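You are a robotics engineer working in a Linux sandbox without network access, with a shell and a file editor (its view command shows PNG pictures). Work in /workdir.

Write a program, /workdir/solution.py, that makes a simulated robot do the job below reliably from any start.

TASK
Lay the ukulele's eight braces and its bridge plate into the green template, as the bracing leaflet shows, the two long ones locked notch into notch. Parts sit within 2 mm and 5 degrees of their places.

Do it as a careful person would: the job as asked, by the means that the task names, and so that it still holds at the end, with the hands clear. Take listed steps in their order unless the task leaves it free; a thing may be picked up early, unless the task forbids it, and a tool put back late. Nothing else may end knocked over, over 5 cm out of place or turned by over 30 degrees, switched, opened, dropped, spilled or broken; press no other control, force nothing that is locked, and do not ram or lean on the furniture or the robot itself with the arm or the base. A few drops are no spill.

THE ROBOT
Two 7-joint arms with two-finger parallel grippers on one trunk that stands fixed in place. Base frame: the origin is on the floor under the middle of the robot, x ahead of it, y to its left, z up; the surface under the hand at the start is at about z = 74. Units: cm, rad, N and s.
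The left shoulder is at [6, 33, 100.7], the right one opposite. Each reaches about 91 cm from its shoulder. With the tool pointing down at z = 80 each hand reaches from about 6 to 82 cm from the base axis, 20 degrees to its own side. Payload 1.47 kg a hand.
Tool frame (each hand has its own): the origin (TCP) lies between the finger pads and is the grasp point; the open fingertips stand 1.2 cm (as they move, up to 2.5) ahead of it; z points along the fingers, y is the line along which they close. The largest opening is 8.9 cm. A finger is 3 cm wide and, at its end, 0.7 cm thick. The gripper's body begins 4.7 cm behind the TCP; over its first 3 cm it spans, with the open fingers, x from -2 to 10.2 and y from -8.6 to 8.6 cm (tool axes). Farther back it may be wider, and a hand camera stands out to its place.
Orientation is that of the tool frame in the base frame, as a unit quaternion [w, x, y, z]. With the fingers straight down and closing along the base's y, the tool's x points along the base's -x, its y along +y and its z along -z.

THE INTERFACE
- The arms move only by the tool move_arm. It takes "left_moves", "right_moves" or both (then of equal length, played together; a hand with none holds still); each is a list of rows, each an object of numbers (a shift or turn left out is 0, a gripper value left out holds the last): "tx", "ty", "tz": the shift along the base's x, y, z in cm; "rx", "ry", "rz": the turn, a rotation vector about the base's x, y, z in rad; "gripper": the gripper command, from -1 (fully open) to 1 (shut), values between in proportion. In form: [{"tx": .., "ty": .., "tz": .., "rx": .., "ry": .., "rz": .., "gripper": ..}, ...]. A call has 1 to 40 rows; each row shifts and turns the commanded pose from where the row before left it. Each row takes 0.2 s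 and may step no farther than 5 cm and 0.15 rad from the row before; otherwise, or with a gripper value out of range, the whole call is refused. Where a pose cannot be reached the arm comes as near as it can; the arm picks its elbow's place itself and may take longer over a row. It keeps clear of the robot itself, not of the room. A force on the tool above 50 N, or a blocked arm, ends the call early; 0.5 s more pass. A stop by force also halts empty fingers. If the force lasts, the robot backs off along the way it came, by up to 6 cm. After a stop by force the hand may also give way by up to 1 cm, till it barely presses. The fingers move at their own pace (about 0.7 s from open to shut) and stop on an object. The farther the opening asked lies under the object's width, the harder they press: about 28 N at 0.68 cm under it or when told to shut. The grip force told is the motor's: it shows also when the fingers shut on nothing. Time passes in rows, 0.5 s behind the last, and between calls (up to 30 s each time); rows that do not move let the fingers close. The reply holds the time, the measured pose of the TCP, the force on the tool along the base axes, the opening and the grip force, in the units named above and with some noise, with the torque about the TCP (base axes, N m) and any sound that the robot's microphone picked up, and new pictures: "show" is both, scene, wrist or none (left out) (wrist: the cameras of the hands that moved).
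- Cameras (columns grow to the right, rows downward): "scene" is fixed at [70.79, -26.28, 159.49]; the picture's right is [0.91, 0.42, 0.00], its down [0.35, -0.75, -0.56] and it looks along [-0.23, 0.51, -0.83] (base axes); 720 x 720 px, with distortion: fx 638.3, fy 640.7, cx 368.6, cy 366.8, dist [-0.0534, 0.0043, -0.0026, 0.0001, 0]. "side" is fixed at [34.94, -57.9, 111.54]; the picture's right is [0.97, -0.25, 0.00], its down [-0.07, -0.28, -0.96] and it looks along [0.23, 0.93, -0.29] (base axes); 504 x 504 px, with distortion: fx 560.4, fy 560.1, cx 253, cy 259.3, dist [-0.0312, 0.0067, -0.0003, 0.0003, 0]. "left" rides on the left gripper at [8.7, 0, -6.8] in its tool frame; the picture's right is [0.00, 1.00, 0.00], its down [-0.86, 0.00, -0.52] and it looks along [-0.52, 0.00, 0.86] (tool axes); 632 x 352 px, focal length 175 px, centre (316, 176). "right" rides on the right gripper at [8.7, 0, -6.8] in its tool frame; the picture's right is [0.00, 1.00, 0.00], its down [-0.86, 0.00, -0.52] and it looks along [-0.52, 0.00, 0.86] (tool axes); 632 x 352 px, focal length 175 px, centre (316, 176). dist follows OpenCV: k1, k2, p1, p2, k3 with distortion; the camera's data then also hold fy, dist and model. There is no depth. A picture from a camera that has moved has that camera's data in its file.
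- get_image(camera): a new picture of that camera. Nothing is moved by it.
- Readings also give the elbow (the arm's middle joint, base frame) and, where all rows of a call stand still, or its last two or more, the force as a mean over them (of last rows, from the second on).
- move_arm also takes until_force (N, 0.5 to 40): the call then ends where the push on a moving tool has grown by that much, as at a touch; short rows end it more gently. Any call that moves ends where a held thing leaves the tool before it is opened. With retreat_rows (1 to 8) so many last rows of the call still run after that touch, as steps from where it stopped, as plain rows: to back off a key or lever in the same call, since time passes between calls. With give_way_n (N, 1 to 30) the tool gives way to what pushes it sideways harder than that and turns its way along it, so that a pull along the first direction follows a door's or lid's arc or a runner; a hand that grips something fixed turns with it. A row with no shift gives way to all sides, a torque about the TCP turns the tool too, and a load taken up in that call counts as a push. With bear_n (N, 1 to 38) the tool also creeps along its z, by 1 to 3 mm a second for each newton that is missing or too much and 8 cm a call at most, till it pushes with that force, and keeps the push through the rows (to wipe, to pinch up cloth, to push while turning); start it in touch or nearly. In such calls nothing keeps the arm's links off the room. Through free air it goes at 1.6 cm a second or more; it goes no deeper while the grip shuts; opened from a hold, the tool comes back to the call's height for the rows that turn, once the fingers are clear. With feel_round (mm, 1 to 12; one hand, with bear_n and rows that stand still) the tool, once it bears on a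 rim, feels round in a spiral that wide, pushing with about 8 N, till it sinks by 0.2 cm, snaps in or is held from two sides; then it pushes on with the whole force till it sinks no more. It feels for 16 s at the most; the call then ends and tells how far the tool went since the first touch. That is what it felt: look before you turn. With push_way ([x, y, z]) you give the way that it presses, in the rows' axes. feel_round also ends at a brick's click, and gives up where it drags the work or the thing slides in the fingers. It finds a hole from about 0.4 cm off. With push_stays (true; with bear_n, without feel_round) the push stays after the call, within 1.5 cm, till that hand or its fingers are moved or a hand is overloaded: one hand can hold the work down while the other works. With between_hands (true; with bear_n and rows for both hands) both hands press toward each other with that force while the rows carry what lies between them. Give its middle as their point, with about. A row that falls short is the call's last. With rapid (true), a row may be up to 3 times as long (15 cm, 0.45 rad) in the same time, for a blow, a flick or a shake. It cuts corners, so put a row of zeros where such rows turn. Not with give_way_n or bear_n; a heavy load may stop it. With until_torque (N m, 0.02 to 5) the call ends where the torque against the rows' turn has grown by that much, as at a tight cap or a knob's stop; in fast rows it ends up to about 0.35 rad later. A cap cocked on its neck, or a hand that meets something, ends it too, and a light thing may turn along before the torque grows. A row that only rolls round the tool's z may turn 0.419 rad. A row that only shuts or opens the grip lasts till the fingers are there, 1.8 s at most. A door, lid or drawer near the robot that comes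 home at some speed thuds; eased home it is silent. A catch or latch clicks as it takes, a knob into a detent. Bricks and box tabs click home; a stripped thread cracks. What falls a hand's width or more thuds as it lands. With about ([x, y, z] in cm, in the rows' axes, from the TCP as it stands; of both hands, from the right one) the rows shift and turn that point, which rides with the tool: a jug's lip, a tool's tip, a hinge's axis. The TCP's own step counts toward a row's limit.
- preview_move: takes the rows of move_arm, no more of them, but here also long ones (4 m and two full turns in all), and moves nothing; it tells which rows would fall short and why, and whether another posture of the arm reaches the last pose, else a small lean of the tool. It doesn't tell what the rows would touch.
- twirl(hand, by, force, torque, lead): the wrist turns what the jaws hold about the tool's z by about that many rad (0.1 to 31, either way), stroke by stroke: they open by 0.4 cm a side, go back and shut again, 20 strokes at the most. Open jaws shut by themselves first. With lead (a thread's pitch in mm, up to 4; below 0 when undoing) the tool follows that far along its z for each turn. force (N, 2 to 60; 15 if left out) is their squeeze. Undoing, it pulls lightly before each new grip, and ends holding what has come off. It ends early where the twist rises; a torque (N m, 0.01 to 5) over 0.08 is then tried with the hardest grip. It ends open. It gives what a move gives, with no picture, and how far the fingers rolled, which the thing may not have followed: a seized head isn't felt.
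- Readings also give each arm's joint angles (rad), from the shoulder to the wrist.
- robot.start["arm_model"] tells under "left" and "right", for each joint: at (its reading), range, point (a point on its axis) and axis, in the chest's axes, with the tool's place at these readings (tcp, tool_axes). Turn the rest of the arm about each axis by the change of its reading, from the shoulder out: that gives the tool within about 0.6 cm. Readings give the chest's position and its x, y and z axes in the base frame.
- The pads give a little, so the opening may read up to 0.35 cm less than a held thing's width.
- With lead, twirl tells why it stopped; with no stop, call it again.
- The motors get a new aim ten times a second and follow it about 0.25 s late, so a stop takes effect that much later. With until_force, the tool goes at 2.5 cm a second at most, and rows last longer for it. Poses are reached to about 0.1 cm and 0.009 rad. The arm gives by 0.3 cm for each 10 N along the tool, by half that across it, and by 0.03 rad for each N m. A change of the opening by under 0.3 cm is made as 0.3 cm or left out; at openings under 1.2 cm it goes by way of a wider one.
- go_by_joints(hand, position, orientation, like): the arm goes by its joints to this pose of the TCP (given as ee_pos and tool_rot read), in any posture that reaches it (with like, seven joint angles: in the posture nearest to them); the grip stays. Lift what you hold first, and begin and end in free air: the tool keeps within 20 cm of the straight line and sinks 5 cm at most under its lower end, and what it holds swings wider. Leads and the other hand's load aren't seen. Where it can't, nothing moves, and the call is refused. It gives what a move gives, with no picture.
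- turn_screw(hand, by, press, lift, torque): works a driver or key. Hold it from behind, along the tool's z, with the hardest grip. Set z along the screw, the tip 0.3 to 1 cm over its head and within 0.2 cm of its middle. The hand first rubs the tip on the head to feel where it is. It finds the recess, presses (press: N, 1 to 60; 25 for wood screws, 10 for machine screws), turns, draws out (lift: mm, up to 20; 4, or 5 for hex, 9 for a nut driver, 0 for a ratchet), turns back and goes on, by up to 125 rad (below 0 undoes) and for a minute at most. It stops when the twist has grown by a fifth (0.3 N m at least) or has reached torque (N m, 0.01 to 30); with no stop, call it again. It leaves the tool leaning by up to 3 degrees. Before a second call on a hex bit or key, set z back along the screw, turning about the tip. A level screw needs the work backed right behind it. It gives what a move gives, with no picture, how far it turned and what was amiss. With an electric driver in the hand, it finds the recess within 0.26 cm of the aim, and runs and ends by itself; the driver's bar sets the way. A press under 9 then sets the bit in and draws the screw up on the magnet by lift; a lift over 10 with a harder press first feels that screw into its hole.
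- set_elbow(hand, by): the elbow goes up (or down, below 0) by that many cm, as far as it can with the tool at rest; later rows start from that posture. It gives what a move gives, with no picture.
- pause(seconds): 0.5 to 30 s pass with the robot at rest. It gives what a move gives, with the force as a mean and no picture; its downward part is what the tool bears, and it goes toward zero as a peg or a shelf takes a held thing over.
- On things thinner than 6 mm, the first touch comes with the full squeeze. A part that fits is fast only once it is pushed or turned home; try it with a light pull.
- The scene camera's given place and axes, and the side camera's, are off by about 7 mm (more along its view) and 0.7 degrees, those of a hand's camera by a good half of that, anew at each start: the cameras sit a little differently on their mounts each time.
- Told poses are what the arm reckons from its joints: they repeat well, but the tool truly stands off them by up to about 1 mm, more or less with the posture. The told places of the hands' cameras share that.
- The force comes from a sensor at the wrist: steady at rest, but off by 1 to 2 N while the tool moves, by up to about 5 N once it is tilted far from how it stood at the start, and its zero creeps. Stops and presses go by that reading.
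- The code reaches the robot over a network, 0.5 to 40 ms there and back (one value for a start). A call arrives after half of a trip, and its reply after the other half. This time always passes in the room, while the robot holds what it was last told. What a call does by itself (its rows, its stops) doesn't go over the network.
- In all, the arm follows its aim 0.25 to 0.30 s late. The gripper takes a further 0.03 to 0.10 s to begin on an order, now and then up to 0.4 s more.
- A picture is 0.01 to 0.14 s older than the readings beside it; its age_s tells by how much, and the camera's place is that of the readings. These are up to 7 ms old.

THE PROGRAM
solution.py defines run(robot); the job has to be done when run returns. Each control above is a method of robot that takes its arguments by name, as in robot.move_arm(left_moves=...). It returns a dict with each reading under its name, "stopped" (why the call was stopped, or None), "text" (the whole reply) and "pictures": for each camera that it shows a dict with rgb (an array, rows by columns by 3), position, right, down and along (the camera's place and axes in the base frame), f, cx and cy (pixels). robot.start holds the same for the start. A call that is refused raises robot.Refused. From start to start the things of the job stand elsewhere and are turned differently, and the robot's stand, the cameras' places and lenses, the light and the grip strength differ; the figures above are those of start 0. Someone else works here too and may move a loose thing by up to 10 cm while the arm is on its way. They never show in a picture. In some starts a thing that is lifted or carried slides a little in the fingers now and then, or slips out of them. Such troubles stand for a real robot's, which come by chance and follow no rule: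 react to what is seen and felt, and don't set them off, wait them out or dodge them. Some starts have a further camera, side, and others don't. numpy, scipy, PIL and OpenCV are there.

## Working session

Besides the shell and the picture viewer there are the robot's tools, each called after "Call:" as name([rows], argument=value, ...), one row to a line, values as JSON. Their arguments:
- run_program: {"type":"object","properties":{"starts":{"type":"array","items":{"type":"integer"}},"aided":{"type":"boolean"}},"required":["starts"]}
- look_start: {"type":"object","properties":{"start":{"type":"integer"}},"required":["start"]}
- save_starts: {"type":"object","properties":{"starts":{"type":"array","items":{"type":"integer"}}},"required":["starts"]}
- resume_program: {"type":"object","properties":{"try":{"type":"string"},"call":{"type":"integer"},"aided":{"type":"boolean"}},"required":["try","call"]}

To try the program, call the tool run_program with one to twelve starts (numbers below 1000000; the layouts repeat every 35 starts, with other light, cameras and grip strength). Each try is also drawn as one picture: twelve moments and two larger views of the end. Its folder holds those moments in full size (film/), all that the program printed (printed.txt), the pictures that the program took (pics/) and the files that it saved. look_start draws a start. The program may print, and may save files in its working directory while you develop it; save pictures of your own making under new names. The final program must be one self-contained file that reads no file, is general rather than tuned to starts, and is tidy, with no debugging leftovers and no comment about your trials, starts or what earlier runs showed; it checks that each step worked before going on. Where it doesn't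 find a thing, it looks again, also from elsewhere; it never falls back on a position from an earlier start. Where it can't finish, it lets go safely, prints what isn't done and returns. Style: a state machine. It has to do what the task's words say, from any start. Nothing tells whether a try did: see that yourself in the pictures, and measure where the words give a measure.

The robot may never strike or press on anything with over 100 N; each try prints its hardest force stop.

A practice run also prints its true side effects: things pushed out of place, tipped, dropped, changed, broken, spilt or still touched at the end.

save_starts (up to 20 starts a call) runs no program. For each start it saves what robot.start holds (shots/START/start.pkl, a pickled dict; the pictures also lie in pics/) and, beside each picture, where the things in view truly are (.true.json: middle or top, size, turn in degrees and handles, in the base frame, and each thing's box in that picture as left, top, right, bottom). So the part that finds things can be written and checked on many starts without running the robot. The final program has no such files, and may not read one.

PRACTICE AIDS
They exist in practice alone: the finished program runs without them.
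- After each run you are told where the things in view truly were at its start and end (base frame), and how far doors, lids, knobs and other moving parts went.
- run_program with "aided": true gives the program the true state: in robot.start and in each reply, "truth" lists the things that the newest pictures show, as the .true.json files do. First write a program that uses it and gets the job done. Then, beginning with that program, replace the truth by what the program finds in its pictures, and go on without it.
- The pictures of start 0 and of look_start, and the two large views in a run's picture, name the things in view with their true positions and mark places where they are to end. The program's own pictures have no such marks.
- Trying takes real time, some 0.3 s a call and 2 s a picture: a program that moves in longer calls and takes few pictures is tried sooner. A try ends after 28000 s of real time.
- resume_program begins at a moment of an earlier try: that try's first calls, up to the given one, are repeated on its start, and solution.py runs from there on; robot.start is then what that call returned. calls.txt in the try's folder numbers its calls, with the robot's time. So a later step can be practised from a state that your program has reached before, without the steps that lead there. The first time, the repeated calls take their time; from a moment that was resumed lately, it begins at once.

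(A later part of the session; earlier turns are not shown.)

```bash
cd /workdir; cat src/g_plan.py
```

```text
# ---------------------------------------------------------------- choosing grasps

LOOK_FROM = 4.5                # how far back along its fingers the hand looks before it grasps
RELEASE_GAP = 0.35
CARRY_OVER_TEMPLATE = 2.8
HANDS_APART = 3.8              # along a brace that goes from hand to hand
HUB = {"left": (-10.0, 0.0, 0.0), "right": (-12.0, -28.0, 0.0)}      # open air, in the template frame


def block(xs, ys, zs):
    return np.array(list(product(xs, ys, zs)), float)


def finger_points(opening):
    """The fingertips, in the tool frame."""
    tip, half = tip_ahead(opening), opening / 2
    return block(np.linspace(-1.5, 1.5, 7), (-half - 0.7, -half, half, half + 0.7), (tip, tip - 0.6))


@lru_cache(None)
def hand_points(opening):
    """The surface of the hand with its camera, in the tool frame."""
    tip, half = tip_ahead(opening), opening / 2
    across, widest = np.linspace(-1.5, 1.5, 5), 5.1 + 0.8 * half
    pieces = [finger_points(opening)]
    for y, z in ((half + 1.3, tip - 1.2), (half + 1.3, tip - 2.4), (half + 1.7, tip - 3.8),
                 ((half + 1.7 + widest) / 2, tip - 5.0), (widest, tip - 6.2), (widest, tip - 7.5)):
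        pieces.append(block(across, (-y, y), (z,)))
    pieces.append(block((-2.2, 2.2), (-5.3, 0, 5.3), (-4.7, -8.0)))
    pieces.append(block((-5.7,), (-2.5, 2.5), (-7.5, -13.0)))
    pieces.append(block((7.0, 10.6), (-2.3, 2.3), (-5.0, -9.0)))
    pieces += [flat(np.array([5.6 * unit(a) for a in rad(np.arange(0, 360, 30))]), z) for z in (-13.0, -19.0, -26.0)]
    return np.vstack(pieces)


@dataclass
class Grasp:
    hand: str
    p: np.ndarray
    yaw: float
    tilt: tuple
    opening: float
    by_ends: bool = False
    direct: bool = False       # whether the part can go from it straight into its slot, or into the other hand
    drag: np.ndarray = None    # for shut fingers on the part's top: how far they draw it along

    @property
    def frame(self):
        return Frame(self.p, attitude(self.yaw, self.tilt))

    @property
    def pose(self):
        return self.p, self.yaw, self.tilt

    def lookout(self, room, part):
        """A pose short of the grasp, with the camera as nearly over the part's end as there is room for."""
        ahead = self.frame.axes[:, 0] * [1, 1, 0]
        ahead /= np.linalg.norm(ahead)
        p = self.backed_off(LOOK_FROM)
        short = (self.frame.axes @ CAMERA_ON_TOOL + p) @ ahead + 0.5 - (part.points() @ ahead).max()
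        for share in (1.0, 0.6, 0.3):
            there = replace(self, p=p - share * max(short, 0.0) * ahead)
            if in_reach(self.hand, *there.pose) and there.clearance(room, []) > min(1.0, self.clearance(room, [])):
                return there
        return replace(self, p=p)

    def backed_off(self, by):
        return self.p - by * self.frame.axes[:, 2]

    def reachable(self):
        return all(in_reach(self.hand, self.backed_off(by), self.yaw, self.tilt) for by in (0.0, LOOK_FROM))

    def clearance(self, room, things):
        for other in room.shunned:
            if other.hand == self.hand and np.linalg.norm(other.p - self.p) < 1.6 and abs(wrap(other.yaw - self.yaw)) < 0.8:
                return -9.0
        return room.clearance(self.frame.out(hand_points(round(self.opening, 1))), things)

    def carried(self, source, target):
        """The same hold on a part that has gone from one level frame to another."""
        return replace(self, p=target.out(source.into(self.p)), yaw=self.yaw + target.yaw - source.yaw)


def plumb_grasp(part, hand, flip, along, gap, aside=0.0, higher=0.0):
    """Straight down across the part, with a gap on either side."""
    opening = part.kind.width + 2 * gap
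    p = part.frame.out(np.array([along, aside, part.kind.grip_height + higher])) + tip_ahead(opening) * UP
    return Grasp(hand, p, part.frame.yaw + flip * np.pi, (0.0, 0.0), opening)


def leaning_grasp(part, hand, yaw, tilt, along, gap, lowest):
    """The fingers round the part at a lean, their lowest corner that high over its underside.

    None where too little of the part comes between them."""
    axes, points, opening = attitude(yaw, tilt), part.points(), part.kind.width + 2 * gap
    floor = part.frame.out(np.array([along, 0.0, 0.0]))[2]
    shares = np.linspace(0, 1, 6)[:, None, None]
    points = (points + shares * (part.frame.out(edges_of(part.kind)[0] * [1, 1, 0]) - points)).reshape(-1, 3)
    corner = np.array([-np.clip(4 * axes[2, 0], -1.2, 1.2), 0.0, tip_ahead(opening)])
    p = part.frame.out(np.array([along, 0.0, 0.3])) - axes @ corner
    for _ in range(3):
        p[2] = floor + lowest - (finger_points(opening) @ axes[2]).min()
        q = (points - p) @ axes
        q = q[(np.abs(q[:, 0]) < 1.6) & (q[:, 2] < tip_ahead(opening) + 0.1)]
        if len(q) < 4:
            return None
        opening = max(np.ptp(q[:, 1]), part.kind.width) + 2 * gap
        p = p + axes[:, 1] * (q[:, 1].max() + q[:, 1].min()) / 2
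    p[2] = floor + lowest - (finger_points(opening) @ axes[2]).min()
    q = (points - p) @ axes
    deep = q[(np.abs(q[:, 0]) < 1.4) & (q[:, 2] < tip_ahead(opening) - min(0.3, part.kind.height / 2))]
    sides = part.frame.into(deep @ axes.T + p)[:, 1]
    if len(deep) < 4 or np.ptp(sides) < 0.9 * part.kind.width:
        return None
    return Grasp(hand, p, yaw, tilt, float(opening))


def places_along(kind):
    """Where along a part it may be held, the best first."""
    limit = 0.3 if kind is PLATE or kind.standing is FINGER else kind.length / 2 - kind.scallop + 0.3 + (kind is NECK)
    places = [s for s in np.arange(-7.0, 7.1, 0.5) if abs(s) <= limit]
    return sorted((s for s in places if not (kind.notch and abs(s - NOTCH_AT) < 1.0)), key=abs)


def seat_of(room, slot):
    return room.template.then(Frame.level((slot.u, slot.v), -SLOT_DEPTH, slot.angle))


def seating(room, part, grasp, slot, laid):
    """The level frame in which the left hand, holding the part so, can lay it into the slot."""
    seat, best = seat_of(room, slot), None
    for frame in [seat] + [seat.half_turned()] * (not part.kind.handed):
        there = grasp.carried(part.frame, frame)
        points = there.frame.out(hand_points(round(part.kind.width + 2 * RELEASE_GAP, 1)))
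        twist = abs(wrap(there.yaw - heading("left", there.p) - WRIST_MIDDLE))
        if there.reachable() and all(other.distance(points).min() > 0.3 for other in laid):
            best = min(best or (np.inf, None), (twist, frame), key=lambda entry: entry[0])


def direct_grasp(room, part, slot, things, laid):
    """A plumb grasp by the left hand that also suits the slot; for a toppled brace, one that suits the other hand."""
    if part.kind.toppled:
        along = 1.35 if part.kind.toppled is FINGER else HANDS_APART / 2
        grasps = [plumb_grasp(part, hand, flip, side * along, 0.6) for hand, flip in (("right", 1), ("left", 0))
                  for side in (1, -1)]
        return next((replace(grasp, direct=True) for grasp in grasps
                     if grasp.reachable() and grasp.clearance(room, things) > 0.35), None)
    spare = max(0.0, part.kind.height - part.kind.grip_height - 0.55)
    options = []
    for (gap, need, cost), along, flip in product(((0.6, 0.35, 0), (0.4, 0.25, 3), (0.27, 0.14, 6)),
                                                  places_along(part.kind), (0, 1)):
        for aside, higher in ((0, 0), (0, spare), (0.1, spare), (-0.1, spare)):
            options.append((cost + abs(along) + 3 * higher + 10 * abs(aside), gap, need, along, flip, aside, higher))
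    for _, gap, need, along, flip, aside, higher in sorted(options):
        grasp = plumb_grasp(part, "left", flip, along, gap, aside, higher)
        if grasp.reachable() and grasp.clearance(room, things) > need and seating(room, part, grasp, slot, laid):
            return replace(grasp, direct=True)
    return None


def end_grasp(room, part, things):
    """A short brace taken by its two ends, for which the fingers need room on one side of it only."""
    if part.kind.standing is not FINGER:
        return None
    options = []
    for pitch, turned, reach, gap in product(range(-48, 49, 8), range(-18, 19, 6), np.arange(0.3, 2.8, 0.3), (0.6, 0.35)):
        skew = FINGER.length / 2 * np.sin(rad(abs(turned)))
        if 0.25 + skew < reach < 2.8 - skew and (reach + skew) * np.tan(rad(abs(pitch))) < 0.29:
            cost = abs(pitch) + abs(turned) + 10 * abs(reach - 1.5) - 40 * gap
            options.append((cost, rad(pitch), rad(turned), reach, gap))
    for (_, pitch, turned, reach, gap), hand, flip in product(sorted(options), ("right", "left"), (1, -1)):
        yaw, opening = part.frame.yaw + flip * np.pi / 2 + turned, FINGER.length + 2 * gap
        axes, side = attitude(yaw, (0.0, pitch)), -1.0 if pitch > 0 else 1.0
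        corner = part.frame.origin + side * reach * attitude(yaw)[:, 0]          # the fingertips' lowest
        p = corner - axes @ [side * 1.5, 0.0, tip_ahead(opening)]
        grasp = Grasp(hand, p, yaw, (0.0, pitch), opening, by_ends=True)
        if grasp.reachable() and grasp.clearance(room, things) > 0.25:
            return grasp
    return None


def any_grasp(room, part, things, gap, need, limit):
    """The least leaning grasp, by either hand, that will do to move the part somewhere better."""
    leans = [(np.abs(lean) @ [1.0, 0.4, 0.7], *lean)
             for lean in product(range(-30, 31, 5), range(-48, 49, 8), range(-30, 31, 10))]
    lows = (0.0,) if part.kind is PLATE else (0.15, 0.45)
    for _, roll, pitch, turned in sorted(lean for lean in leans if lean[0] <= limit):
        for hand, flip in product(("right", "left"), (0, 1)):
            yaw, tilt = part.frame.yaw + flip * np.pi + rad(turned), (rad(roll), rad(pitch))
            axes = attitude(yaw, tilt)
            for along in (along for along in places_along(part.kind) if along % 1 == 0):
                rough = Grasp(hand, part.frame.out(np.array([along, 0.0, 0.8])) - 2.5 * axes[:, 2], yaw, tilt, 1.2)
                if not in_reach(hand, rough.p, yaw, tilt, 1.5) or rough.clearance(room, []) < need - 0.9:
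                    continue
                for lowest in lows:
                    grasp = leaning_grasp(part, hand, yaw, tilt, along, gap, lowest)
                    if grasp and grasp.reachable() and grasp.clearance(room, things) > need:
                        return grasp
    return None


def stray_grasp(room, part, things):
    """The plumb grasp with the most room for the fingers, of a part that lies on the board or on other things."""
    room, kind, options = replace(room, sunk=1.2), part.kind, []
    limit = max(kind.length / 2 - 1.5, 1.5)
    gaps = (1.2, 0.7, 0.4) if kind is PLATE else (0.7, 0.4)
    for gap, along, depth, hand, flip in product(gaps, np.linspace(-limit, limit, 9), (0.9, 0.5), SHOULDER, (0, 1)):
        higher = max(kind.top(max(abs(along) - 1.0, 0.0)) - depth, 0.0) - kind.grip_height
        grasp = plumb_grasp(part, hand, flip, along, gap, higher=higher)
        if grasp.reachable() and grasp.clearance(room, []) > 0.1:
            twist = abs(wrap(grasp.yaw - heading(hand, grasp.p) - WRIST_MIDDLE))
            cost = 0.4 * abs(along) / limit - 0.5 * depth - gap + 0.02 * twist + 0.1 * (hand == "right")
            options.append((cost - 2 * min(grasp.clearance(room, things), 0.4), grasp))
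    return min(options, key=lambda option: option[0], default=(0.0, None))[1]


def touches(room, part, things):
    """Ways to press the shut fingers on the part's top, the steadiest first."""
    kind, options = part.kind, []
    leans = {(roll * size, pitch * size) for roll, pitch in product((-1, 0, 1), repeat=2) for size in (10, 20, 30, 40)}
    end = max(kind.length / 2 - kind.scallop - 0.5 * (kind is not NECK), 0.0) // 0.5 * 0.5
    top = part.points()[edges_of(kind)[0][:, 2] > kind.height - 0.15]
    asides = np.arange(-0.3, 0.31, 0.3) if kind.width < 1 else np.arange(-0.9, 0.91, 0.3)
    for (roll, pitch), turned, along, aside in product(sorted(leans), range(0, 360, 30), {0.0, -end, end}, asides):
        yaw, tilt = part.frame.yaw + rad(turned), (rad(roll), rad(pitch))
        axes = attitude(yaw, tilt)
        face = part.frame.out(np.array([along, aside, kind.height]))
        tips = finger_points(0.0) @ axes.T + face - tip_ahead(0.0) * axes[:, 2]
        lowest = part.frame.into(tips[tips[:, 2] < tips[:, 2].min() + 0.01].mean(0))
        q = (top - face) @ axes
        under = q[(np.abs(q[:, 0]) < 1.5) & (np.abs(q[:, 1]) < 0.7), 2]
        on_edge = abs(lowest[1]) < kind.width / 2 and kind.top(lowest[0]) == kind.height
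        if not len(under) and not on_edge:
            continue
        rise = kind.height - lowest[2] if on_edge else under.min() / axes[2, 2]
        if lowest[2] + rise < 0.3:
            continue
        p = face + rise * UP - tip_ahead(0.0) * axes[:, 2]
        slope = np.degrees(np.arcsin(abs(axes[:, 2] @ part.frame.axes[:, 1])))
        risk = max(0.45 - kind.width / 2 + abs(lowest[1]), 0.0) * (slope > 5) if on_edge else 0.05 * max(slope - 20, 0)
        hands = [touch for touch in (Grasp(hand, p, yaw, tilt, 0.0) for hand in ("left", "right")) if touch.reachable()]
        clearance = hands[0].clearance(room, things) if hands else 0.0
        cost = abs(roll) + abs(pitch) + 0.3 * abs(wrap(turned, 180)) + 20 * abs(aside) + 8 * abs(along) + 150 * risk
        options += [(cost - 80 * min(clearance, 0.6), touch) for touch in hands if clearance > 0.15]
    return [touch for _, touch in sorted(options, key=lambda option: option[0])]


def elbow_room(room, part, things):
    """How clear of all else the best of a few grasps of the part is, less something for a lean or a long reach."""
    best = -np.inf
    places = [along for along in places_along(part.kind) if along % 2 == 0]
    for (roll, pitch), flip, along in product(((0, 0), (15, 0), (-15, 0), (0, 30), (0, -30)), (0, 1), places):
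        most = 0.9 - 0.02 * abs(roll) - 0.01 * abs(pitch)
        if most <= best:
            break
        yaw, tilt = part.frame.yaw + flip * np.pi, (rad(roll), rad(pitch))
        p = part.frame.out(np.array([along, 0.0, 0.5 + 0.025 * abs(pitch)])) - 2.5 * attitude(yaw, tilt)[:, 2]
        clearance = min(Grasp("left", p, yaw, tilt, part.kind.width + 1.0).clearance(room, things), most)
        if clearance > best:
            best = max(best, clearance - 1.0 * (not any(in_reach(hand, p, yaw, tilt) for hand in SHOULDER)))
    return best


def any_drag(room, part, things):
    """A touch on the part's top that draws it along the table to where there is more room to grasp it."""
    points = part.points()
    gap = min(room.clearance(points, things), 0.4) - 0.05
    now, shifts = elbow_room(room, part, things), []
    for angle in rad(np.arange(0, 360, 10)):
        if abs(np.sin(angle)) * part.kind.height > 0.9 * part.kind.width:        # it would roll over
            continue
        for distance in range(1, 15):
            shift = flat(distance * unit(part.frame.yaw + angle))
            if room.clearance(points + shift, things) < gap:
                break
            if distance > 4 and distance % 2:
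                continue
            gain = elbow_room(room, Part(part.kind, Frame(part.frame.origin + shift, part.frame.axes)), things) - now
            if gain > 0.2:
                shifts.append((0.04 * distance - gain - (now + gain > 0.35), tuple(shift)))
    options = touches(room, part, things)[:150] if shifts else []
    for (_, shift), touch in product(sorted(shifts)[:40], options):
        way = (replace(touch, p=touch.p + share * np.array(shift)) for share in (1.0, 0.75, 0.5, 0.25))
        if all(step.reachable() and step.clearance(room, things) > 0.15 for step in way):
            return replace(touch, drag=np.array(shift))
    return None


def meeting(room, lying, hand, along):
    """Where a toppled brace is held out to the other hand: its frame, and that hand's grasp and hold on it."""
    right, kind = hand == "right", lying.toppled
    lean, height, foot = np.pi / 4, 3.5, (-kind.height / 2, kind.width / 2)
    if lying.inverted:
        lean, height, foot = np.pi / 2, 12.0, (0.0, kind.height)
    x, _, z = room.template.origin
    offered = Frame(np.array([x - 19.0, 0.0, z + height]), about_z(0.0 if right else np.pi) @ turn([lean, 0.0, 0.0]))
    standing = offered.nudged([0.0, *foot, -2 * lean, 0.0, 0.0])
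    opening = kind.width + 1.2
    tool = Frame(np.array([along - np.sign(along) * HANDS_APART, 0.0, 0.15 + tip_ahead(kind.width)]), attitude(np.pi * right))
    return offered, Grasp("left" if right else "right", *pose_of(standing.then(tool)), opening), Part(kind, tool.inverse())


def clear_route(room, arm, goal):
    """Poses by which the hand and its load get to the goal pose, clear of the room on the way."""
    points = hand_points(round(arm.opening, 1))
    if arm.held:
        points = np.vstack([points, arm.held.points()[::5]])
    start = arm.pose
    goal = (goal[0], wound(arm.hand, goal[0], goal[1]), np.array(goal[2], float))
    lowest = min((points @ attitude(*pose[1:])[2]).min() for pose in (start, goal))
    least_height = room.template.origin[2] + CARRY_OVER_TEMPLATE + (not arm.held) - lowest
    height = max(goal[0][2], least_height)
    lift = height if in_reach(arm.hand, at(start[0], height), *start[1:]) else least_height
    start = (at(start[0], max(start[0][2], lift)), *start[1:])
    end = (at(goal[0], height), *goal[1:])
    hub = at(room.template.out(np.array(HUB[arm.hand])), height)
    routes = [[end], [(start[0], *end[1:]), end], [(end[0], *start[1:]), end],
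              [(hub, *start[1:]), (hub, *end[1:]), end]]

    def clearance(route):
        least = np.inf
        for a, b in zip([start] + route, route):
            for t in np.linspace(0, 1, 2 + int(np.linalg.norm(b[0] - a[0]) / 2 + abs(b[1] - a[1]) / 0.1)):
                p, yaw, tilt = between(a, b, t)
                least = min(least, room.clearance(p + points @ attitude(yaw, tilt).T, []),
                            9 if in_reach(arm.hand, p, yaw, tilt, 0.7) else -0.2)
        return least

    enough = min(1.5, clearance([start]), room.clearance(end[0] + points @ attitude(*end[1:]).T, [])) - 0.1
    return [start] + max(routes, key=lambda route: min(clearance(route), enough)) + [goal]


def parking_place(room, arm, slot, things, laid):
    """Where on the open table the hand can put its part down, best for a direct grasp."""
    kind, now = arm.held.kind, arm.frame.then(arm.held.frame)
    spots = [room.template.out(np.array([u, v, -TEMPLATE_OVER_TABLE]))
             for u in np.arange(-29.0, -3.0, 3.0) for v in np.arange(-35.0, 22.0, 3.0)]
    options = [(np.linalg.norm(spot - now.origin) + 6 * abs(angle), tuple(spot), angle)
               for spot in spots for angle in rad(np.arange(-180, 180, 30))
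               if np.linalg.norm((spot - now.origin)[:2]) > 2.0]
    free = None
    for _, spot, angle in sorted(options):
        there = Part(kind, Frame.level(spot, room.table, now.yaw + angle))
        grasp = Grasp(arm.hand, *pose_of(there.frame.then(arm.held.frame.inverse())), arm.opening + 1.5)
        if grasp.reachable() and room.clearance(there.points(), things) > 2.5 and grasp.clearance(room, things) > 1.5:
            free = free or there
            if in_reach("left", there.middle + 3 * UP, np.pi, slack=-3.0) and direct_grasp(room, there, slot, things, laid):
                return there
    return free
```

```bash
cd /workdir; sed -n 1,340p src/h_job.py
```

```text
# ---------------------------------------------------------------- the job

TABLE_GUESS = 74.0
DRAG_PRESS = 10.0
KINDS = (LOWER, NECK, TRANSVERSE, PLATE, LONG_TONE, SHORT_TONE, FINGER)     # UPPER has LOWER's outline

# Places of the camera, from the template's middle: x, y, z, and the hand's yaw and pitch in degrees.
OVER_TEMPLATE = ((-6, 5, 19, -45, 0), (6, 5, 19, -135, 0), (3, 0, 21, -180, 25), (6, -6, 19, -225, 0), (-6, -6, 19, -310, 0))
LEFT_SURVEY = ((2, -17, 24, -225, 20), (-18, -10, 22, -90, 15), (-18, 16, 22, -90, 15), (0, 26, 22, -90, 20))
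RIGHT_OVER_TEMPLATE = ((-8, -14, 22, -90, 20), (-6, -16, 20, -135, 25))
RIGHT_SURVEY = ((14, -30, 21, -160, 20), (-10, -28, 22, -90, 20))
INSPECTION = ((-3, -9, 15, -135, 10), (3, 0, 15, -135, 10), (0, 9, 15, -90, 10))


def bearing(force):
    return {"bear_n": force, "push_way": [0, 0, -1]}


def by_outline(kind):
    """The kind as which a part is first seen."""
    return LOWER if kind.standing.notch else kind.standing


def pinched(part, tool):
    """The part in the tool frame, once the fingers have centred it and squared it between them."""
    frame = tool.relative(part.frame)
    index = int(np.argmax(np.abs(frame.axes[1, :2])))            # 0 where it is held by its ends
    across = frame.axes[:, index] * np.sign(frame.axes[1, index])
    axes = turn(np.cross(across, [0, 1, 0]) / np.sinc(np.arccos(min(across[1], 1)) / np.pi)) @ frame.axes
    middle = frame.into(np.zeros(3)) * [index, 0, 0] + UP * part.kind.height / 2
    return Part(part.kind, Frame(frame.out(middle) * [1, 0, 1] - axes @ middle, axes))


class GiveUp(Exception):
    """The job cannot be finished."""


class Job:
    """A state machine: each state is a method that returns the next one."""

    def __init__(self, robot):
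        self.robot = robot
        self.left, self.right = Arm(robot, "left"), Arm(robot, "right")
        self.arm = self.left           # the one at work; the other is parked
        self.template = self.room = self.rest = None
        self.loose = []                # parts outside their slots, as last seen
        self.laid = {}                 # slot: part
        self.doubtful = []             # slots whose parts are to be felt again
        self.searched = []             # places that were looked at in vain
        self.blocked = []              # places on the table that proved to be taken
        self.slot = self.part = self.grasp = None
        self.attempts = Counter()

    # ---- keeping track

    @property
    def seat(self):
        return seat_of(self.room, self.slot)

    def count(self, what, limit):
        """How often this has been tried before; gives up beyond the limit."""
        self.attempts[self.slot, what] += 1
        if self.attempts[self.slot, what] > limit:
            raise GiveUp(f"could not {what}")
        return self.attempts[self.slot, what] - 1

    def over_slot(self, frame):
        off = self.seat.relative(frame)
        return np.linalg.norm(off.origin[:2]) < 1.5 and abs(wrap(off.yaw, np.pi)) < 0.3

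    def others(self):
        """All things but the part in work."""
        things = [part for part in self.loose if part is not self.part] + list(self.laid.values())
        return things + [self.rest] * (self.rest is not None)

    def missing(self, kind):
        known = sum(by_outline(part.kind) is by_outline(kind) for part in self.loose + list(self.laid.values()))
        return known < sum(by_outline(slot.kind) is by_outline(kind) for slot in SLOTS)

    def note(self, parts):
        """Takes newly seen parts into the list, in place of what was believed to lie there."""
        for part in parts:
            for old in [old for old in self.loose if overlap(old, part)]:
                if old.notch_known and part.kind.notch:
                    part.kind, part.notch_known = old.kind, True
                    if part.frame.axes[:, 0] @ old.frame.axes[:, 0] < 0:
                        part.frame = part.frame.half_turned()
                self.loose.remove(old)
            self.loose.append(part)
            if part.kind is PLATE and part.frame.origin[2] > self.room.table + 0.4:
                self.rest = Part(REST, Frame.level(part.frame.origin, self.room.table, part.frame.yaw))

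    def doubt_near(self, part):
        """Laid parts near this one may have been disturbed."""
        self.doubtful = [slot for slot in reversed(SLOTS) if slot in self.laid and (
            slot in self.doubtful or part.distance(self.laid[slot].points()).min() < 2.0)]

    def shun(self, grasp):
        self.room.shunned += (grasp,)

    # ---- moving and looking

    def parking_pose(self, arm):
        x, y, _ = self.template.origin
        return np.array([x - 6, y + 10, 92.0] if arm is self.left else [42.0, -42.0, 95.0]), rad(-90), (0.0, 0.0)

    def use(self, hand):
        arm = self.left if hand == "left" else self.right
        if arm is not self.arm:
            self.reach(self.parking_pose(self.arm))
            self.arm = arm
        return arm

    def travel(self, pose, **options):
        """Goes to a pose through free air, keeping the elbow upright. False if the hand did not get there."""
        arm, (p, yaw, tilt) = self.arm, pose
        if self.room and p[1] > self.room.wall - 18 and abs(wound(arm.hand, p, yaw) - arm.yaw) > 0.6:
            x, _, z = self.template.origin                       # a long turn swings the elbow out: not by the wall
            stop = np.array([min(p[0], x - 4), self.room.wall - 24, z + 12])
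            if in_reach(arm.hand, stop, yaw, tilt):
                self.travel((stop, yaw, tilt))
        route = clear_route(self.room, arm, pose) if self.room else [arm.pose, pose]
        if arm.askew() and np.linalg.norm(arm.tilt) < 1.0 and (self.room is None or self.room.clearance(
                Frame(route[0][0], arm.R).out(hand_points(round(arm.opening, 1))), []) > 1.5):
            arm.move(route.pop(0))
            arm.set_posture(*arm.pose)
        arrived = arm.move(*route, **options) and arm.off_aim() < 0.6
        if arm.off_aim() > 0.2:
            arm.resync()
        return arrived

    def reach(self, pose, **options):
        """Travels to a pose; failing that, once more from open air and in a fresh posture."""
        if self.travel(pose, **options):
            return True
        print("NOT ARRIVED", self.arm.p, pose, self.arm.reply["text"][:200])  # dev
        hub = self.template.out(np.array(HUB[self.arm.hand]) + 13 * UP)
        self.arm.back_off(2.0)
        if self.travel((hub, self.arm.yaw, (0.0, 0.0))):
            self.arm.set_posture(hub, self.arm.yaw)
        return self.travel(pose, **options)

    def view(self):
        if self.arm.hand not in self.arm.reply["pictures"]:
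            self.arm.send([{}], show="wrist")
        return View(self.arm)

    def look(self, camera, yaw, pitch):
        """A view from that place of the camera."""
        tilt = (0.0, pitch)
        self.travel((camera - attitude(yaw, tilt) @ CAMERA_ON_TOOL, yaw, tilt), rest=1, show="wrist")
        return self.view()

    def survey(self, places, again=0):
        """Views from places round the template, each time from a little elsewhere."""
        origin = self.template.origin + again * np.array([-1.5, -1.0, 2.0])
        return [self.look(origin + place[:3], *rad(place[3:])) for place in places]

    def look_at(self, part, height, aside):
        """A view of a part from above it or beside it, by whichever hand gets there best."""
        target, options = part.middle, []
        camera = at(target[:2] + aside * unit(part.frame.yaw + np.pi / 2), target[2] + height)
        for hand, yaw, pitch in product(("left", "right"), rad(np.arange(-180, 180, 15)), rad([0, 15, 30, 45])):
            arm, axes = self.left if hand == "left" else self.right, attitude(yaw, (0.0, pitch))
            p = camera - axes @ CAMERA_ON_TOOL
            x, y, z = (target - camera) @ axes @ turn([0.0, -0.545, 0.0])
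            if in_reach(hand, p, yaw, (0.0, pitch)) and 0.1 * z < x < 0.7 * z and abs(y) < 1.3 * z:
                points = p + hand_points(0.0) @ axes.T
                if min(self.room.clearance(points, self.loose), points[:, 2].min() - self.room.table) > 1.0:
                    cost = 0.3 * abs(wound(hand, p, yaw) - arm.yaw) + abs(x / z - 0.4) + abs(y / z) + pitch
                    cost += 0.06 * part.kind.length * abs(np.cos(yaw - part.frame.yaw))      # the picture is widest across
                    options.append((cost + 5 * (arm is not self.arm), hand, yaw, pitch))
        if not options:
            return None
        _, hand, yaw, pitch = min(options)
        if self.use(hand).opening > 0.2:
            self.arm.set_opening(0.0)
        return self.look(camera, yaw, pitch)

    def balance_white(self, views):
        x, y, _ = self.template.origin
        colours, seen = Plan(x - 32, x - 16, y - 35, y + 25, TABLE_GUESS, 0.5).paint(views)
        if seen.any():
            grey = np.median(colours[seen], 0) / self.arm.white_balance
            self.arm.white_balance = grey.mean() / grey

    # ---- states: measuring the place of work

    def get_ready(self):
        again = self.count("find the template", 4)
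        view = self.look(np.array([50.0, 50.0 - 15.0 * again, 104.0]), rad(-180), 0.0) if again else self.view()
        self.template = find_template(view, TABLE_GUESS + TEMPLATE_OVER_TABLE)
        if self.template is None:
            return self.get_ready
        for arm in (self.right, self.left):
            arm.set_posture(*self.parking_pose(arm))
            arm.set_opening(0.0)
        return self.measure_template

    def measure_template(self):
        """Feels the template's height, and fits its place and the left camera's mounting to five views."""
        arm, views = self.arm, self.survey(OVER_TEMPLATE, self.count("measure the template", 3))
        self.balance_white(views)
        spot = self.template.out(np.array([-5.5, 0.5, tip_ahead(0.0)]))
        arm.move((spot + 6 * UP, rad(-270), (0.0, 0.0)), (spot + 1.5 * UP,))
        felt = arm.feel(-3.0 * UP, force=3)
        self.template.origin[2] = arm.p[2] - tip_ahead(0.0)
        arm.shift(12 * UP)
        template = calibrate(views, self.template, [1, 1, 1e-3, 1e-5, 1e-5, 0.05]) if felt else None
        if template is None:
            return self.measure_template
        self.template = template
        return partial(self.measure_room, views)

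    def measure_room(self, views):
        around = self.survey(LEFT_SURVEY, self.count("see the wall and the leaflet", 3))
        table = self.template.origin[2] - TEMPLATE_OVER_TABLE
        wall = find_wall(around[-1], self.template, table)
        leaflet = find_leaflet(views[1:4] + around[:1], self.template, table)
        if wall is None or leaflet is None:
            return partial(self.measure_room, self.survey(OVER_TEMPLATE, 1))
        self.room = Room(self.template, wall, leaflet)
        self.note(find_parts(views + around, self.room, KINDS))
        return self.measure_right_camera

    def measure_right_camera(self):
        self.use("right")
        for again in range(3):
            views = self.survey(RIGHT_OVER_TEMPLATE, again)
            self.balance_white(views)
            if calibrate(views, self.template, [1e-3, 1e-3, 1e-3, 1e-5, 1e-5, 1e-4]):
                break
        parts = find_parts(views + self.survey(RIGHT_SURVEY), self.room, KINDS)
        self.note([part for part in parts if part.middle[1] < self.template.origin[1] - 20])
        return self.next_slot

    # ---- states: finding the part

    def next_slot(self):
        self.part, self.searched, self.room.shunned = None, [], ()
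        if self.doubtful:
            self.slot = self.doubtful.pop(0)
            return self.press
        self.slot = next((slot for slot in SLOTS if slot not in self.laid), None)
        return self.find_part if self.slot else self.inspect

    def find_part(self):
        kind = self.slot.kind
        fits = [part for part in self.loose if part.kind is kind
                or (by_outline(part.kind) is by_outline(kind) and not part.notch_known)]
        if not fits:
            return self.search
        self.part = min(fits, key=lambda part: (not part.stray, not part.notch_known,
                                                np.linalg.norm(part.middle - SHOULDER["left"])))
        unsure = self.part.kind.notch and not self.part.notch_known and not self.part.stray
        return self.find_notch if unsure else self.choose_grasp

    def newcomers(self, views, kind):
        """The parts of that kind that the views show and that are not known yet. The other parts are noted."""
        parts = [part for part in find_parts(views, self.room, KINDS + postures(kind)[1:])
                 if part.kind is PLATE or not (self.rest and overlap(part, self.rest))]
        new = [part for part in parts if by_outline(part.kind) is kind
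               and not any(by_outline(old.kind) is kind and overlap(old, part) for old in self.loose)]
        self.note([part for part in parts if part not in new and not part.kind.toppled])
        return new

    def leads(self, kind, again):
        """Looks over the whole table for a part of that kind, and then for anything that might be one."""
        views, hints = [], []
        for hand, places in (("left", OVER_TEMPLATE[1::3] + LEFT_SURVEY), ("right", RIGHT_SURVEY)):
            self.use(hand).set_opening(0.0)
            seen = self.survey(places, again)
            yield from self.newcomers(seen, kind)
            views += seen
        for view in views:
            rest = unexplained(view, self.room, kind, self.others())
            hints += likely_places([rest], kind, view.camera.origin, 20.0, [self.room.table + 2.0])
        for _, frame in sorted(hints, key=lambda hint: -hint[0]):
            yield Part(kind, frame)

    def search(self):
        """Follows up the best lead to the part that has not been tried yet."""
        kind = by_outline(self.slot.kind)
        again = self.count("find the " + self.slot.kind.name, 8) % 3
        if not self.missing(kind):               # one cross brace was taken for the other
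            for part in self.loose:
                part.notch_known = False
            return self.find_part
        for part in self.leads(kind, again):
            if all(np.linalg.norm((part.middle - place)[:2]) > 3.0 for place in self.searched):
                self.part = part
                self.loose.append(part)
                self.searched.append(part.middle)
                return self.examine
        self.searched = []
        return self.search

    def examine(self):
        """The part may not be as it was believed to lie: looks at that place from above and from both sides."""
        self.count("keep track of the " + self.slot.kind.name, 20)
        believed, kind, self.part = self.part, by_outline(self.part.kind), None
        self.loose.remove(believed)
        views, found = [], []
        for height, aside in ((21.0, 0.0), (15.0, 9.0), (15.0, -9.0)):
            view = self.look_at(found[0] if found else believed, height, aside)
            if view:
                views.append(view)
                found += [part for part in self.newcomers([view], kind)
                          if np.linalg.norm(part.middle - believed.middle) < 14.0]
        part = next(filter(None, (true_posture(views, self.room, part) for part in found)), None)
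        if views and not part:
            part = find_stray(views, self.room, kind, believed.middle, self.others())
        if part and part.stray:
            self.loose.append(part)
            self.doubt_near(part)
        elif part:
            self.note([part])
            return self.next_slot if self.doubtful else self.find_part
        return self.find_part

    def find_notch(self):
        """Tells the two cross braces apart, and which way round they lie."""
        again = self.count("make out the notch", 12) % 3
        side = np.sign(self.part.frame.into(self.template.origin)[1])
        for aside in (11.0, -11.0, 7.0, -7.0):
            view = self.look_at(self.part, 14.0 + again, side * aside)
            if view is None:
                continue
            part = fit_part([view], self.part, ON_A_LEVEL, (5, 3, 2), [self.room.table_mask(view)])
            top, under = notch_side(view, part, "top"), notch_side(view, part, "under")
            print("notch", round(top, 2), round(under, 2), round(part.certainty(1), 2))  # dev
            if part.score > 0.6 and max(abs(top), abs(under)) > 0.25:
                self.part.kind = LOWER if abs(top) > abs(under) else UPPER
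                self.part.frame = part.frame if max(top, under, key=abs) > 0 else part.frame.half_turned()
                self.part.notch_known = True
                return self.find_part
        return self.examine

    # ---- states: getting hold of it
```

```bash
cd /workdir; sed -n 341,700p src/h_job.py
```

```text
    def choose_grasp(self):
        self.count("get a hold on the " + self.slot.kind.name, 20)
        room, part, things = self.room, self.part, self.others()
        if self.rest and not part.stray and self.rest.distance(part.frame.out(np.array([2.0, 0.0, -0.1]))) < 0:
            things.remove(self.rest)             # the plate lies on it
        if part.stray:
            best = stray_grasp(room, part, things)
        else:
            best = direct_grasp(room, part, self.slot, things, self.laid.values())
        self.grasp = (best or end_grasp(room, part, things) or any_grasp(room, part, things, 0.5, 0.3, 30)
                      or any_drag(room, part, things) or any_grasp(room, part, things, 0.28, 0.12, 99))
        if self.grasp is None:
            room.shunned = ()
            return self.examine
        return self.approach

    def approach(self):
        """Brings the hand short of the grasp, and measures the part again from there."""
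        grasp, part = self.grasp, self.part
        self.use(grasp.hand)
        pose = (grasp.backed_off(LOOK_FROM), grasp.yaw, grasp.tilt) if part.stray else grasp.lookout(self.room, part).pose
        if not self.reach(pose, opening=grasp.opening, rest=1, show="wrist"):
            self.shun(grasp)
            return self.choose_grasp
        if not part.stray:
            view = self.view()
            masks = [self.room.table_mask(view)]
            fit = fit_part([view], part, ON_A_LEVEL, (8, 5, 3, 2), masks)
            print("off", part.frame.into(fit.frame.origin)[:2].round(1), round(fit.certainty(1), 2), end=" ")  # dev
            if fit.certainty(1) < 0.5:
                return self.examine
            self.grasp, part.frame = grasp.carried(part.frame, fit.frame), fit.frame
        return self.take if grasp.drag is None else self.drag

    def descend(self, above, below):
        """Comes down to the grasp and feels on; how high over it the fingers have ended."""
        arm, grasp = self.arm, self.grasp
        arm.move((grasp.backed_off(LOOK_FROM), grasp.yaw, grasp.tilt), (grasp.backed_off(2.4),))
        if arm.move((grasp.backed_off(above),), step=0.5, until_force=6) and above:
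            arm.feel(grasp.p - below * UP - arm.aim)
        off = arm.p - grasp.p
        print("down", off.round(2), end=" ")  # dev
        return off[2] if np.linalg.norm(off[:2]) < 0.4 else np.inf

    def missed(self):
        self.shun(self.grasp)
        self.arm.move((self.grasp.backed_off(LOOK_FROM),), step=2.5)
        return self.examine

    def drag(self):
        """Draws the part toward the open with the fingertips on its top, as long as they stay on it."""
        arm, shift = self.arm, self.grasp.drag
        if abs(self.descend(0.8, 0.6)) > 0.35:
            return self.missed
        start, stretches = arm.p, int(np.ceil(np.linalg.norm(shift) / 2.0))
        for _ in range(3):
            if arm.force[2] < DRAG_PRESS - 1.5:
                arm.shift(-0.045 * (DRAG_PRESS - arm.force[2]) * UP, step=0.1, rest=2)
        print("N%.1f" % arm.force[2], end=" ")  # dev
        for _ in range(stretches):
            moved = arm.shift(shift / stretches, step=0.25, rest=2, until_force=DRAG_PRESS)
            print("n%.1f" % arm.force[2], end=" ")  # dev
            sideways = abs((arm.p - start) @ self.part.frame.axes[:, 1])
            if not moved or arm.force[2] < 0.4 * DRAG_PRESS or sideways > 3 * self.part.kind.width:
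                break
        print("DRAG", shift.round(1), (arm.p - start).round(1), arm.force)  # dev
        self.part.frame = Frame(self.part.frame.origin + (arm.p - start) * [1, 1, 0], self.part.frame.axes)
        over = at(arm.p, arm.p[2] + 1.0)
        arm.move((over,), (over - 3.5 * arm.R[:, 2],), step=1.0)
        return self.choose_grasp

    def take(self):
        arm, part = self.arm, self.part
        if part.stray:
            high = self.descend(1.0, 0.2) - 0.2
        elif part.kind is PLATE or self.grasp.by_ends:           # too thin, unless the fingertips are right down
            high = self.descend(0.6, 0.3)
        else:
            high = self.descend(0.0, 0.0)
        if high > 0.3:
            return self.missed
        arm.set_opening(0.0)
        width = part.kind.length if self.grasp.by_ends else part.kind.width
        if arm.opening < 0.2 and part.kind is PLATE and self.over_slot(part.frame):      # it lies flush
            return self.release
        if arm.opening < 0.2 or (abs(arm.opening - width + 0.1) > 0.3 and not part.stray):
            print("WRONG WIDTH", arm.opening)  # dev
            arm.set_opening(self.grasp.opening)
            return self.missed
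        arm.held = pinched(part, arm.frame)
        arm.shift(2.0 * UP, step=1.0)
        if not self.grasp.direct:
            return self.set_aside
        return self.hand_over if part.kind.toppled else self.align

    def dropped(self):
        """The part has left the fingers."""
        arm = self.arm
        fell = arm.frame.then(arm.held.frame)
        self.part.kind, self.part.notch_known, arm.held = arm.held.kind, False, None
        on_board = outside_board(self.template, fell.origin) < 0
        self.part.frame = Frame.level(fell.origin, self.template.origin[2] if on_board else self.room.table, fell.yaw)
        arm.set_opening(self.grasp.opening)
        arm.back_off(LOOK_FROM)
        if not self.over_slot(fell):
            return self.examine
        self.loose.remove(self.part)
        return partial(self.press, suspect=True)

    def set_aside(self, before=0.0):
        """Puts the part down on the open table, to be taken afresh."""
        self.count("put the " + self.slot.kind.name + " down", 12)
        arm, part, things = self.arm, self.part, self.others() + self.blocked
        there = parking_place(self.room, arm, self.slot, things, self.laid.values())
        if there is None:
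            raise GiveUp("no room to put the " + part.kind.name + " down")
        p, yaw, tilt = pose_of(there.frame.then(arm.held.frame.inverse()))
        p[2] = max(p[2], self.room.table - (finger_points(arm.opening) @ attitude(yaw, tilt)[2]).min())
        if not self.reach((p + 2.0 * UP, yaw, tilt)):
            self.blocked.append(there)
            return self.set_aside
        if arm.move((p + 0.9 * UP,), step=0.5, until_force=5):
            arm.feel(-1.8 * UP, force=3)
        print("aside", (arm.p - p).round(2), end=" ")  # dev
        high = arm.p[2] - p[2]
        if high > 0.35 + 0.5 * part.stray:       # something lies there, or the part has slid down in the fingers
            self.blocked.append(there)
            arm.shift(2.0 * UP)
            if abs(high - before) > 0.2:
                return partial(self.set_aside, high)
            arm.feel(-2.5 * UP, force=3)
        unsure = part.stray or part.kind is not there.kind
        part.kind, part.frame = there.kind, there.frame
        arm.let_go(0.6)
        arm.back_off(LOOK_FROM)
        if unsure:
            return self.examine
        return self.next_slot if self.doubtful else self.find_part

    def hand_over(self):
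        """Stands a toppled brace up: each hand leans by half the turn, and it goes from one to the other."""
        giver = self.arm
        along = giver.held.frame.into(np.zeros(3))[0]
        offered, grasp, held = meeting(self.room, giver.held.kind, giver.hand, along)
        if not self.reach(pose_of(offered.then(giver.held.frame.inverse()))):
            return self.set_aside
        taker = self.arm = self.left if grasp.hand == "left" else self.right
        self.grasp = grasp = replace(grasp, p=grasp.p + giver.frame.then(giver.held.frame).origin - offered.origin)
        met = self.reach((grasp.backed_off(8.0), grasp.yaw, grasp.tilt), opening=grasp.opening) and abs(self.descend(0, 0)) < 0.25
        if met:
            taker.set_opening(0.0)
            met = abs(taker.opening - held.kind.width + 0.1) < 0.3
        print("MET", met, taker.opening, taker.force, taker.reply["text"][:150])  # dev
        if met:
            giver.let_go(0.5)
            taker.held, self.part.notch_known = held, False
        else:
            taker.set_opening(grasp.opening)
        self.arm, busy = (giver, taker) if met else (taker, giver)
        self.arm.back_off(9.0)
        self.use(busy.hand)
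        return self.set_aside

    # ---- states: laying it

    def align(self):
        """Carries the part over its slot."""
        arm, seat = self.arm, self.seat
        self.count("lay the " + self.slot.kind.name, 8)
        way = seating(self.room, self.part, self.grasp, self.slot, self.laid.values())
        if way is None:
            return self.set_aside
        if way.axes[:, 0] @ seat.axes[:, 0] < 0:
            arm.held = arm.held.half_turned()
        over = seat.nudged([0, 0, CARRY_OVER_TEMPLATE + SLOT_DEPTH, 0, 0, 0])
        if not self.reach(pose_of(over.then(arm.held.frame.inverse())), rest=1):
            return self.set_aside
        return {PLATE: self.lay_plate, UPPER: self.lock}.get(self.slot.kind, self.insert)

    def in_slot(self):
        """Where the held part is, from its seat."""
        return self.seat.into(self.arm.frame.then(self.arm.held.frame).origin)

    def touch_down(self, x, y, roll, pitch):
        """Lowers the held part, off its seat by x and y and at that lean, till it touches."""
        arm = self.arm
        height = 0.9 + pitch * self.slot.kind.length / 2
        start = self.seat.nudged([x, y, height + 0.3, -roll, pitch, 0])
        arm.move(pose_of(start.then(arm.held.frame.inverse())), step=1.5)
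        lag = self.in_slot() - self.seat.into(start.origin)
        arm.shift(-self.seat.axes @ lag * [1, 1, 0] - 0.3 * UP)
        arm.feel(-(height + 0.3) * UP)
        self.report("A")  # dev

    def rock(self, pitch, shift, **options):
        """Brings the part to that pitch with no roll, turning it about its leading end."""
        arm = self.arm
        nose = arm.held.frame.nudged([self.slot.kind.length / 2, 0, 0, 0, 0, 0])
        now = Frame(arm.aim, attitude(arm.yaw, arm.tilt)).then(nose)
        lean = turn_of(now.axes.T @ self.seat.axes @ turn([0.0, pitch, 0.0]))
        frames = [Frame(now.origin + t * self.seat.axes @ shift, now.axes @ turn(t * lean)) for t in (1 / 3, 2 / 3, 1)]
        arm.move(*[pose_of(frame.then(nose.inverse())) for frame in frames], step=0.1, rest=2, **options)
        self.report("R")  # dev

    def insert(self):
        """Sets one lower corner into the slot, slides to the slot's side and end, and lays the part down."""
        arm, kind, side, (x, y, _) = self.arm, self.slot.kind, self.slot.side, self.seat.axes.T
        roll, pitch = min(0.2, 0.15 / kind.width), np.clip(0.45 / kind.length, 0.035, 0.1)
        self.touch_down(-0.6, -0.2 * side, roll * side, pitch)
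        if not arm.slide(1.0 * side * y, 0.25, force=6, **bearing(3)):
            return self.withdraw
        self.report("B")  # dev
        self.rock(pitch, [0.0, -0.04 * side, 0.0], **bearing(4))
        if not arm.slide((1.3 if kind is FINGER else 1.5) * x, 0.65, force=6, **bearing(3)):
            return self.withdraw
        self.report("D")  # dev
        self.rock(0.0, [-0.04, 0.0, 0.0], **bearing(7))
        return self.release if self.in_slot()[2] < 0.2 else self.withdraw

    def lock(self):
        """Finds the slot's end with the brace's tip, high over the lower one, and swings it down into the notch."""
        arm, (x, y, _) = self.arm, self.seat.axes.T
        self.touch_down(-0.6, -0.2, 0.2, 0.165)
        arm.shift(-0.15 * UP)
        if not arm.slide(1.1 * y, 0.3):
            return self.withdraw
        self.report("B")  # dev
        self.rock(0.165, [0.0, -0.04, -0.12])
        if not arm.slide(1.5 * x, 0.65, force=3):
            return self.withdraw
        self.report("D")  # dev
        self.rock(0.08, [0.04, 0.0, 0.0])
        self.rock(0.035, [0.0, 0.0, 0.0], **bearing(3))
        for aside in (0.15, 0.15, -0.45, -0.15):                 # till notch meets notch
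            if self.in_slot()[2] > 0.52:
                arm.shift(aside * y, step=0.05, rest=1, **bearing(3))
                self.report("W")  # dev
        if self.in_slot()[2] > 0.52:
            return self.withdraw
        self.rock(0.0, [0.0, 0.0, 0.0], **bearing(3))
        self.rock(0.0, [-0.04, 0.0, 0.0], **bearing(7))
        return self.release if self.in_slot()[2] < 0.2 else self.withdraw

    def lay_plate(self):
        """Lets the plate tip into its slot from behind, and pushes it home with one finger."""
        arm, short = self.arm, 0.55
        self.touch_down(0.0, -short, 0.0, 0.0)
        tips, arm.held = arm.p[2] - tip_ahead(arm.opening) - self.template.origin[2], None
        arm.move((at(arm.aim, arm.p[2] + 0.1 - np.clip(tips, 0.0, 0.1)),), opening=PLATE.width + 2 * RELEASE_GAP, rest=3)
        arm.feel((RELEASE_GAP + short + 0.3) * self.seat.axes[:, 1], force=4, step=0.1)
        return self.release

    def withdraw(self):
        """The part has not gone in: lifts it out to take it afresh."""
        self.arm.resync()
        self.arm.shift(2.5 * UP, step=0.3)
        self.doubt_near(Part(self.slot.kind, self.seat))
        return self.set_aside

    def release(self):
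        if self.arm.held:
            self.arm.let_go(RELEASE_GAP)
        self.arm.shift(LOOK_FROM * UP, step=2.0)
        self.loose.remove(self.part)
        return self.press

    def press(self, suspect=False):
        """Feels whether the part's top is at its height. If not, or if it is suspect, it is to be laid afresh."""
        arm, kind, seat = self.use("left"), self.slot.kind, self.seat
        along = {LOWER: 1.5, UPPER: NOTCH_AT}.get(kind, 0.0)
        spot = seat.out(np.array([along, -0.3 * (kind is PLATE), kind.height + tip_ahead(0.0)]))
        touch = min((Grasp("left", spot, seat.yaw + flip, (0.0, 0.0), 0.0) for flip in (0.0, np.pi)),
                    key=lambda one: abs(wound("left", spot, one.yaw) - arm.yaw) + 9 * (not one.reachable()))
        self.reach((spot + 2.2 * UP, touch.yaw, touch.tilt), opening=0.0, rest=2)
        if arm.move((spot + 0.7 * UP,), step=0.5, until_force=5):
            arm.feel(-1.3 * UP, force=3)
        high = arm.p[2] - spot[2]
        print("PRESS %.2f" % high)  # dev
        arm.shift(LOOK_FROM * UP)
        if abs(high) < 0.15 and not suspect:
            self.laid[self.slot] = Part(kind, seat)
            return self.next_slot
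        if kind is LOWER and SLOTS[1] in self.laid:          # the upper one has to come out first
            self.doubtful.append(self.slot)
            self.slot, high = SLOTS[1], 0.0
        self.laid.pop(self.slot, None)
        self.part = Part(self.slot.kind, self.seat.nudged([0, 0, max(high, 0.0), 0, 0, 0]), stray=True)
        self.loose.append(self.part)
        self.doubt_near(self.part)
        return self.choose_grasp if -0.15 < high < 0.6 else self.examine

    def inspect(self, suspects=()):
        """Looks whether each part lies in its slot. One that twice seems not to is laid afresh."""
        self.use("left")
        views = self.survey(INSPECTION, self.count("confirm that all parts lie in their slots", 8) % 2)
        wrong = [slot for slot in reversed(SLOTS) if not lies_so(views, self.laid[slot], self.laid.values())]
        self.slot = next((slot for slot in wrong if slot in suspects), None)
        if self.slot:
            self.count("seat the " + self.slot.kind.name, 2)
            return partial(self.press, suspect=True)
        return partial(self.inspect, wrong) if wrong else None

    def report(self, tag):  # dev
        print(tag, *["%.2f" % v for v in self.in_slot()], "F%.0f,%.0f,%.0f" % tuple(self.seat.axes.T @ self.arm.force), end=" | ")  # dev

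    def finish(self):
        """Puts down what is still held, and takes the hands out of the way."""
        arm = self.arm
        if arm.held:
            width, arm.held = arm.held.kind.width, None
            arm.feel((self.room.table - arm.p[2]) * UP, force=4, step=0.3)
            arm.set_opening(width + 1.0)
            arm.back_off(LOOK_FROM)
        if self.room:
            self.reach(self.parking_pose(arm))


def run(robot):
    job = Job(robot)
    state = job.get_ready
    while state:
        try:
            state = state()
        except Slipped:
            state = job.dropped
        except (GiveUp, robot.Refused) as reason:
            print(f"Not done: {reason}. Not laid:", ", ".join(slot.kind.name for slot in SLOTS if slot not in job.laid))
            state = None
    job.finish()
```

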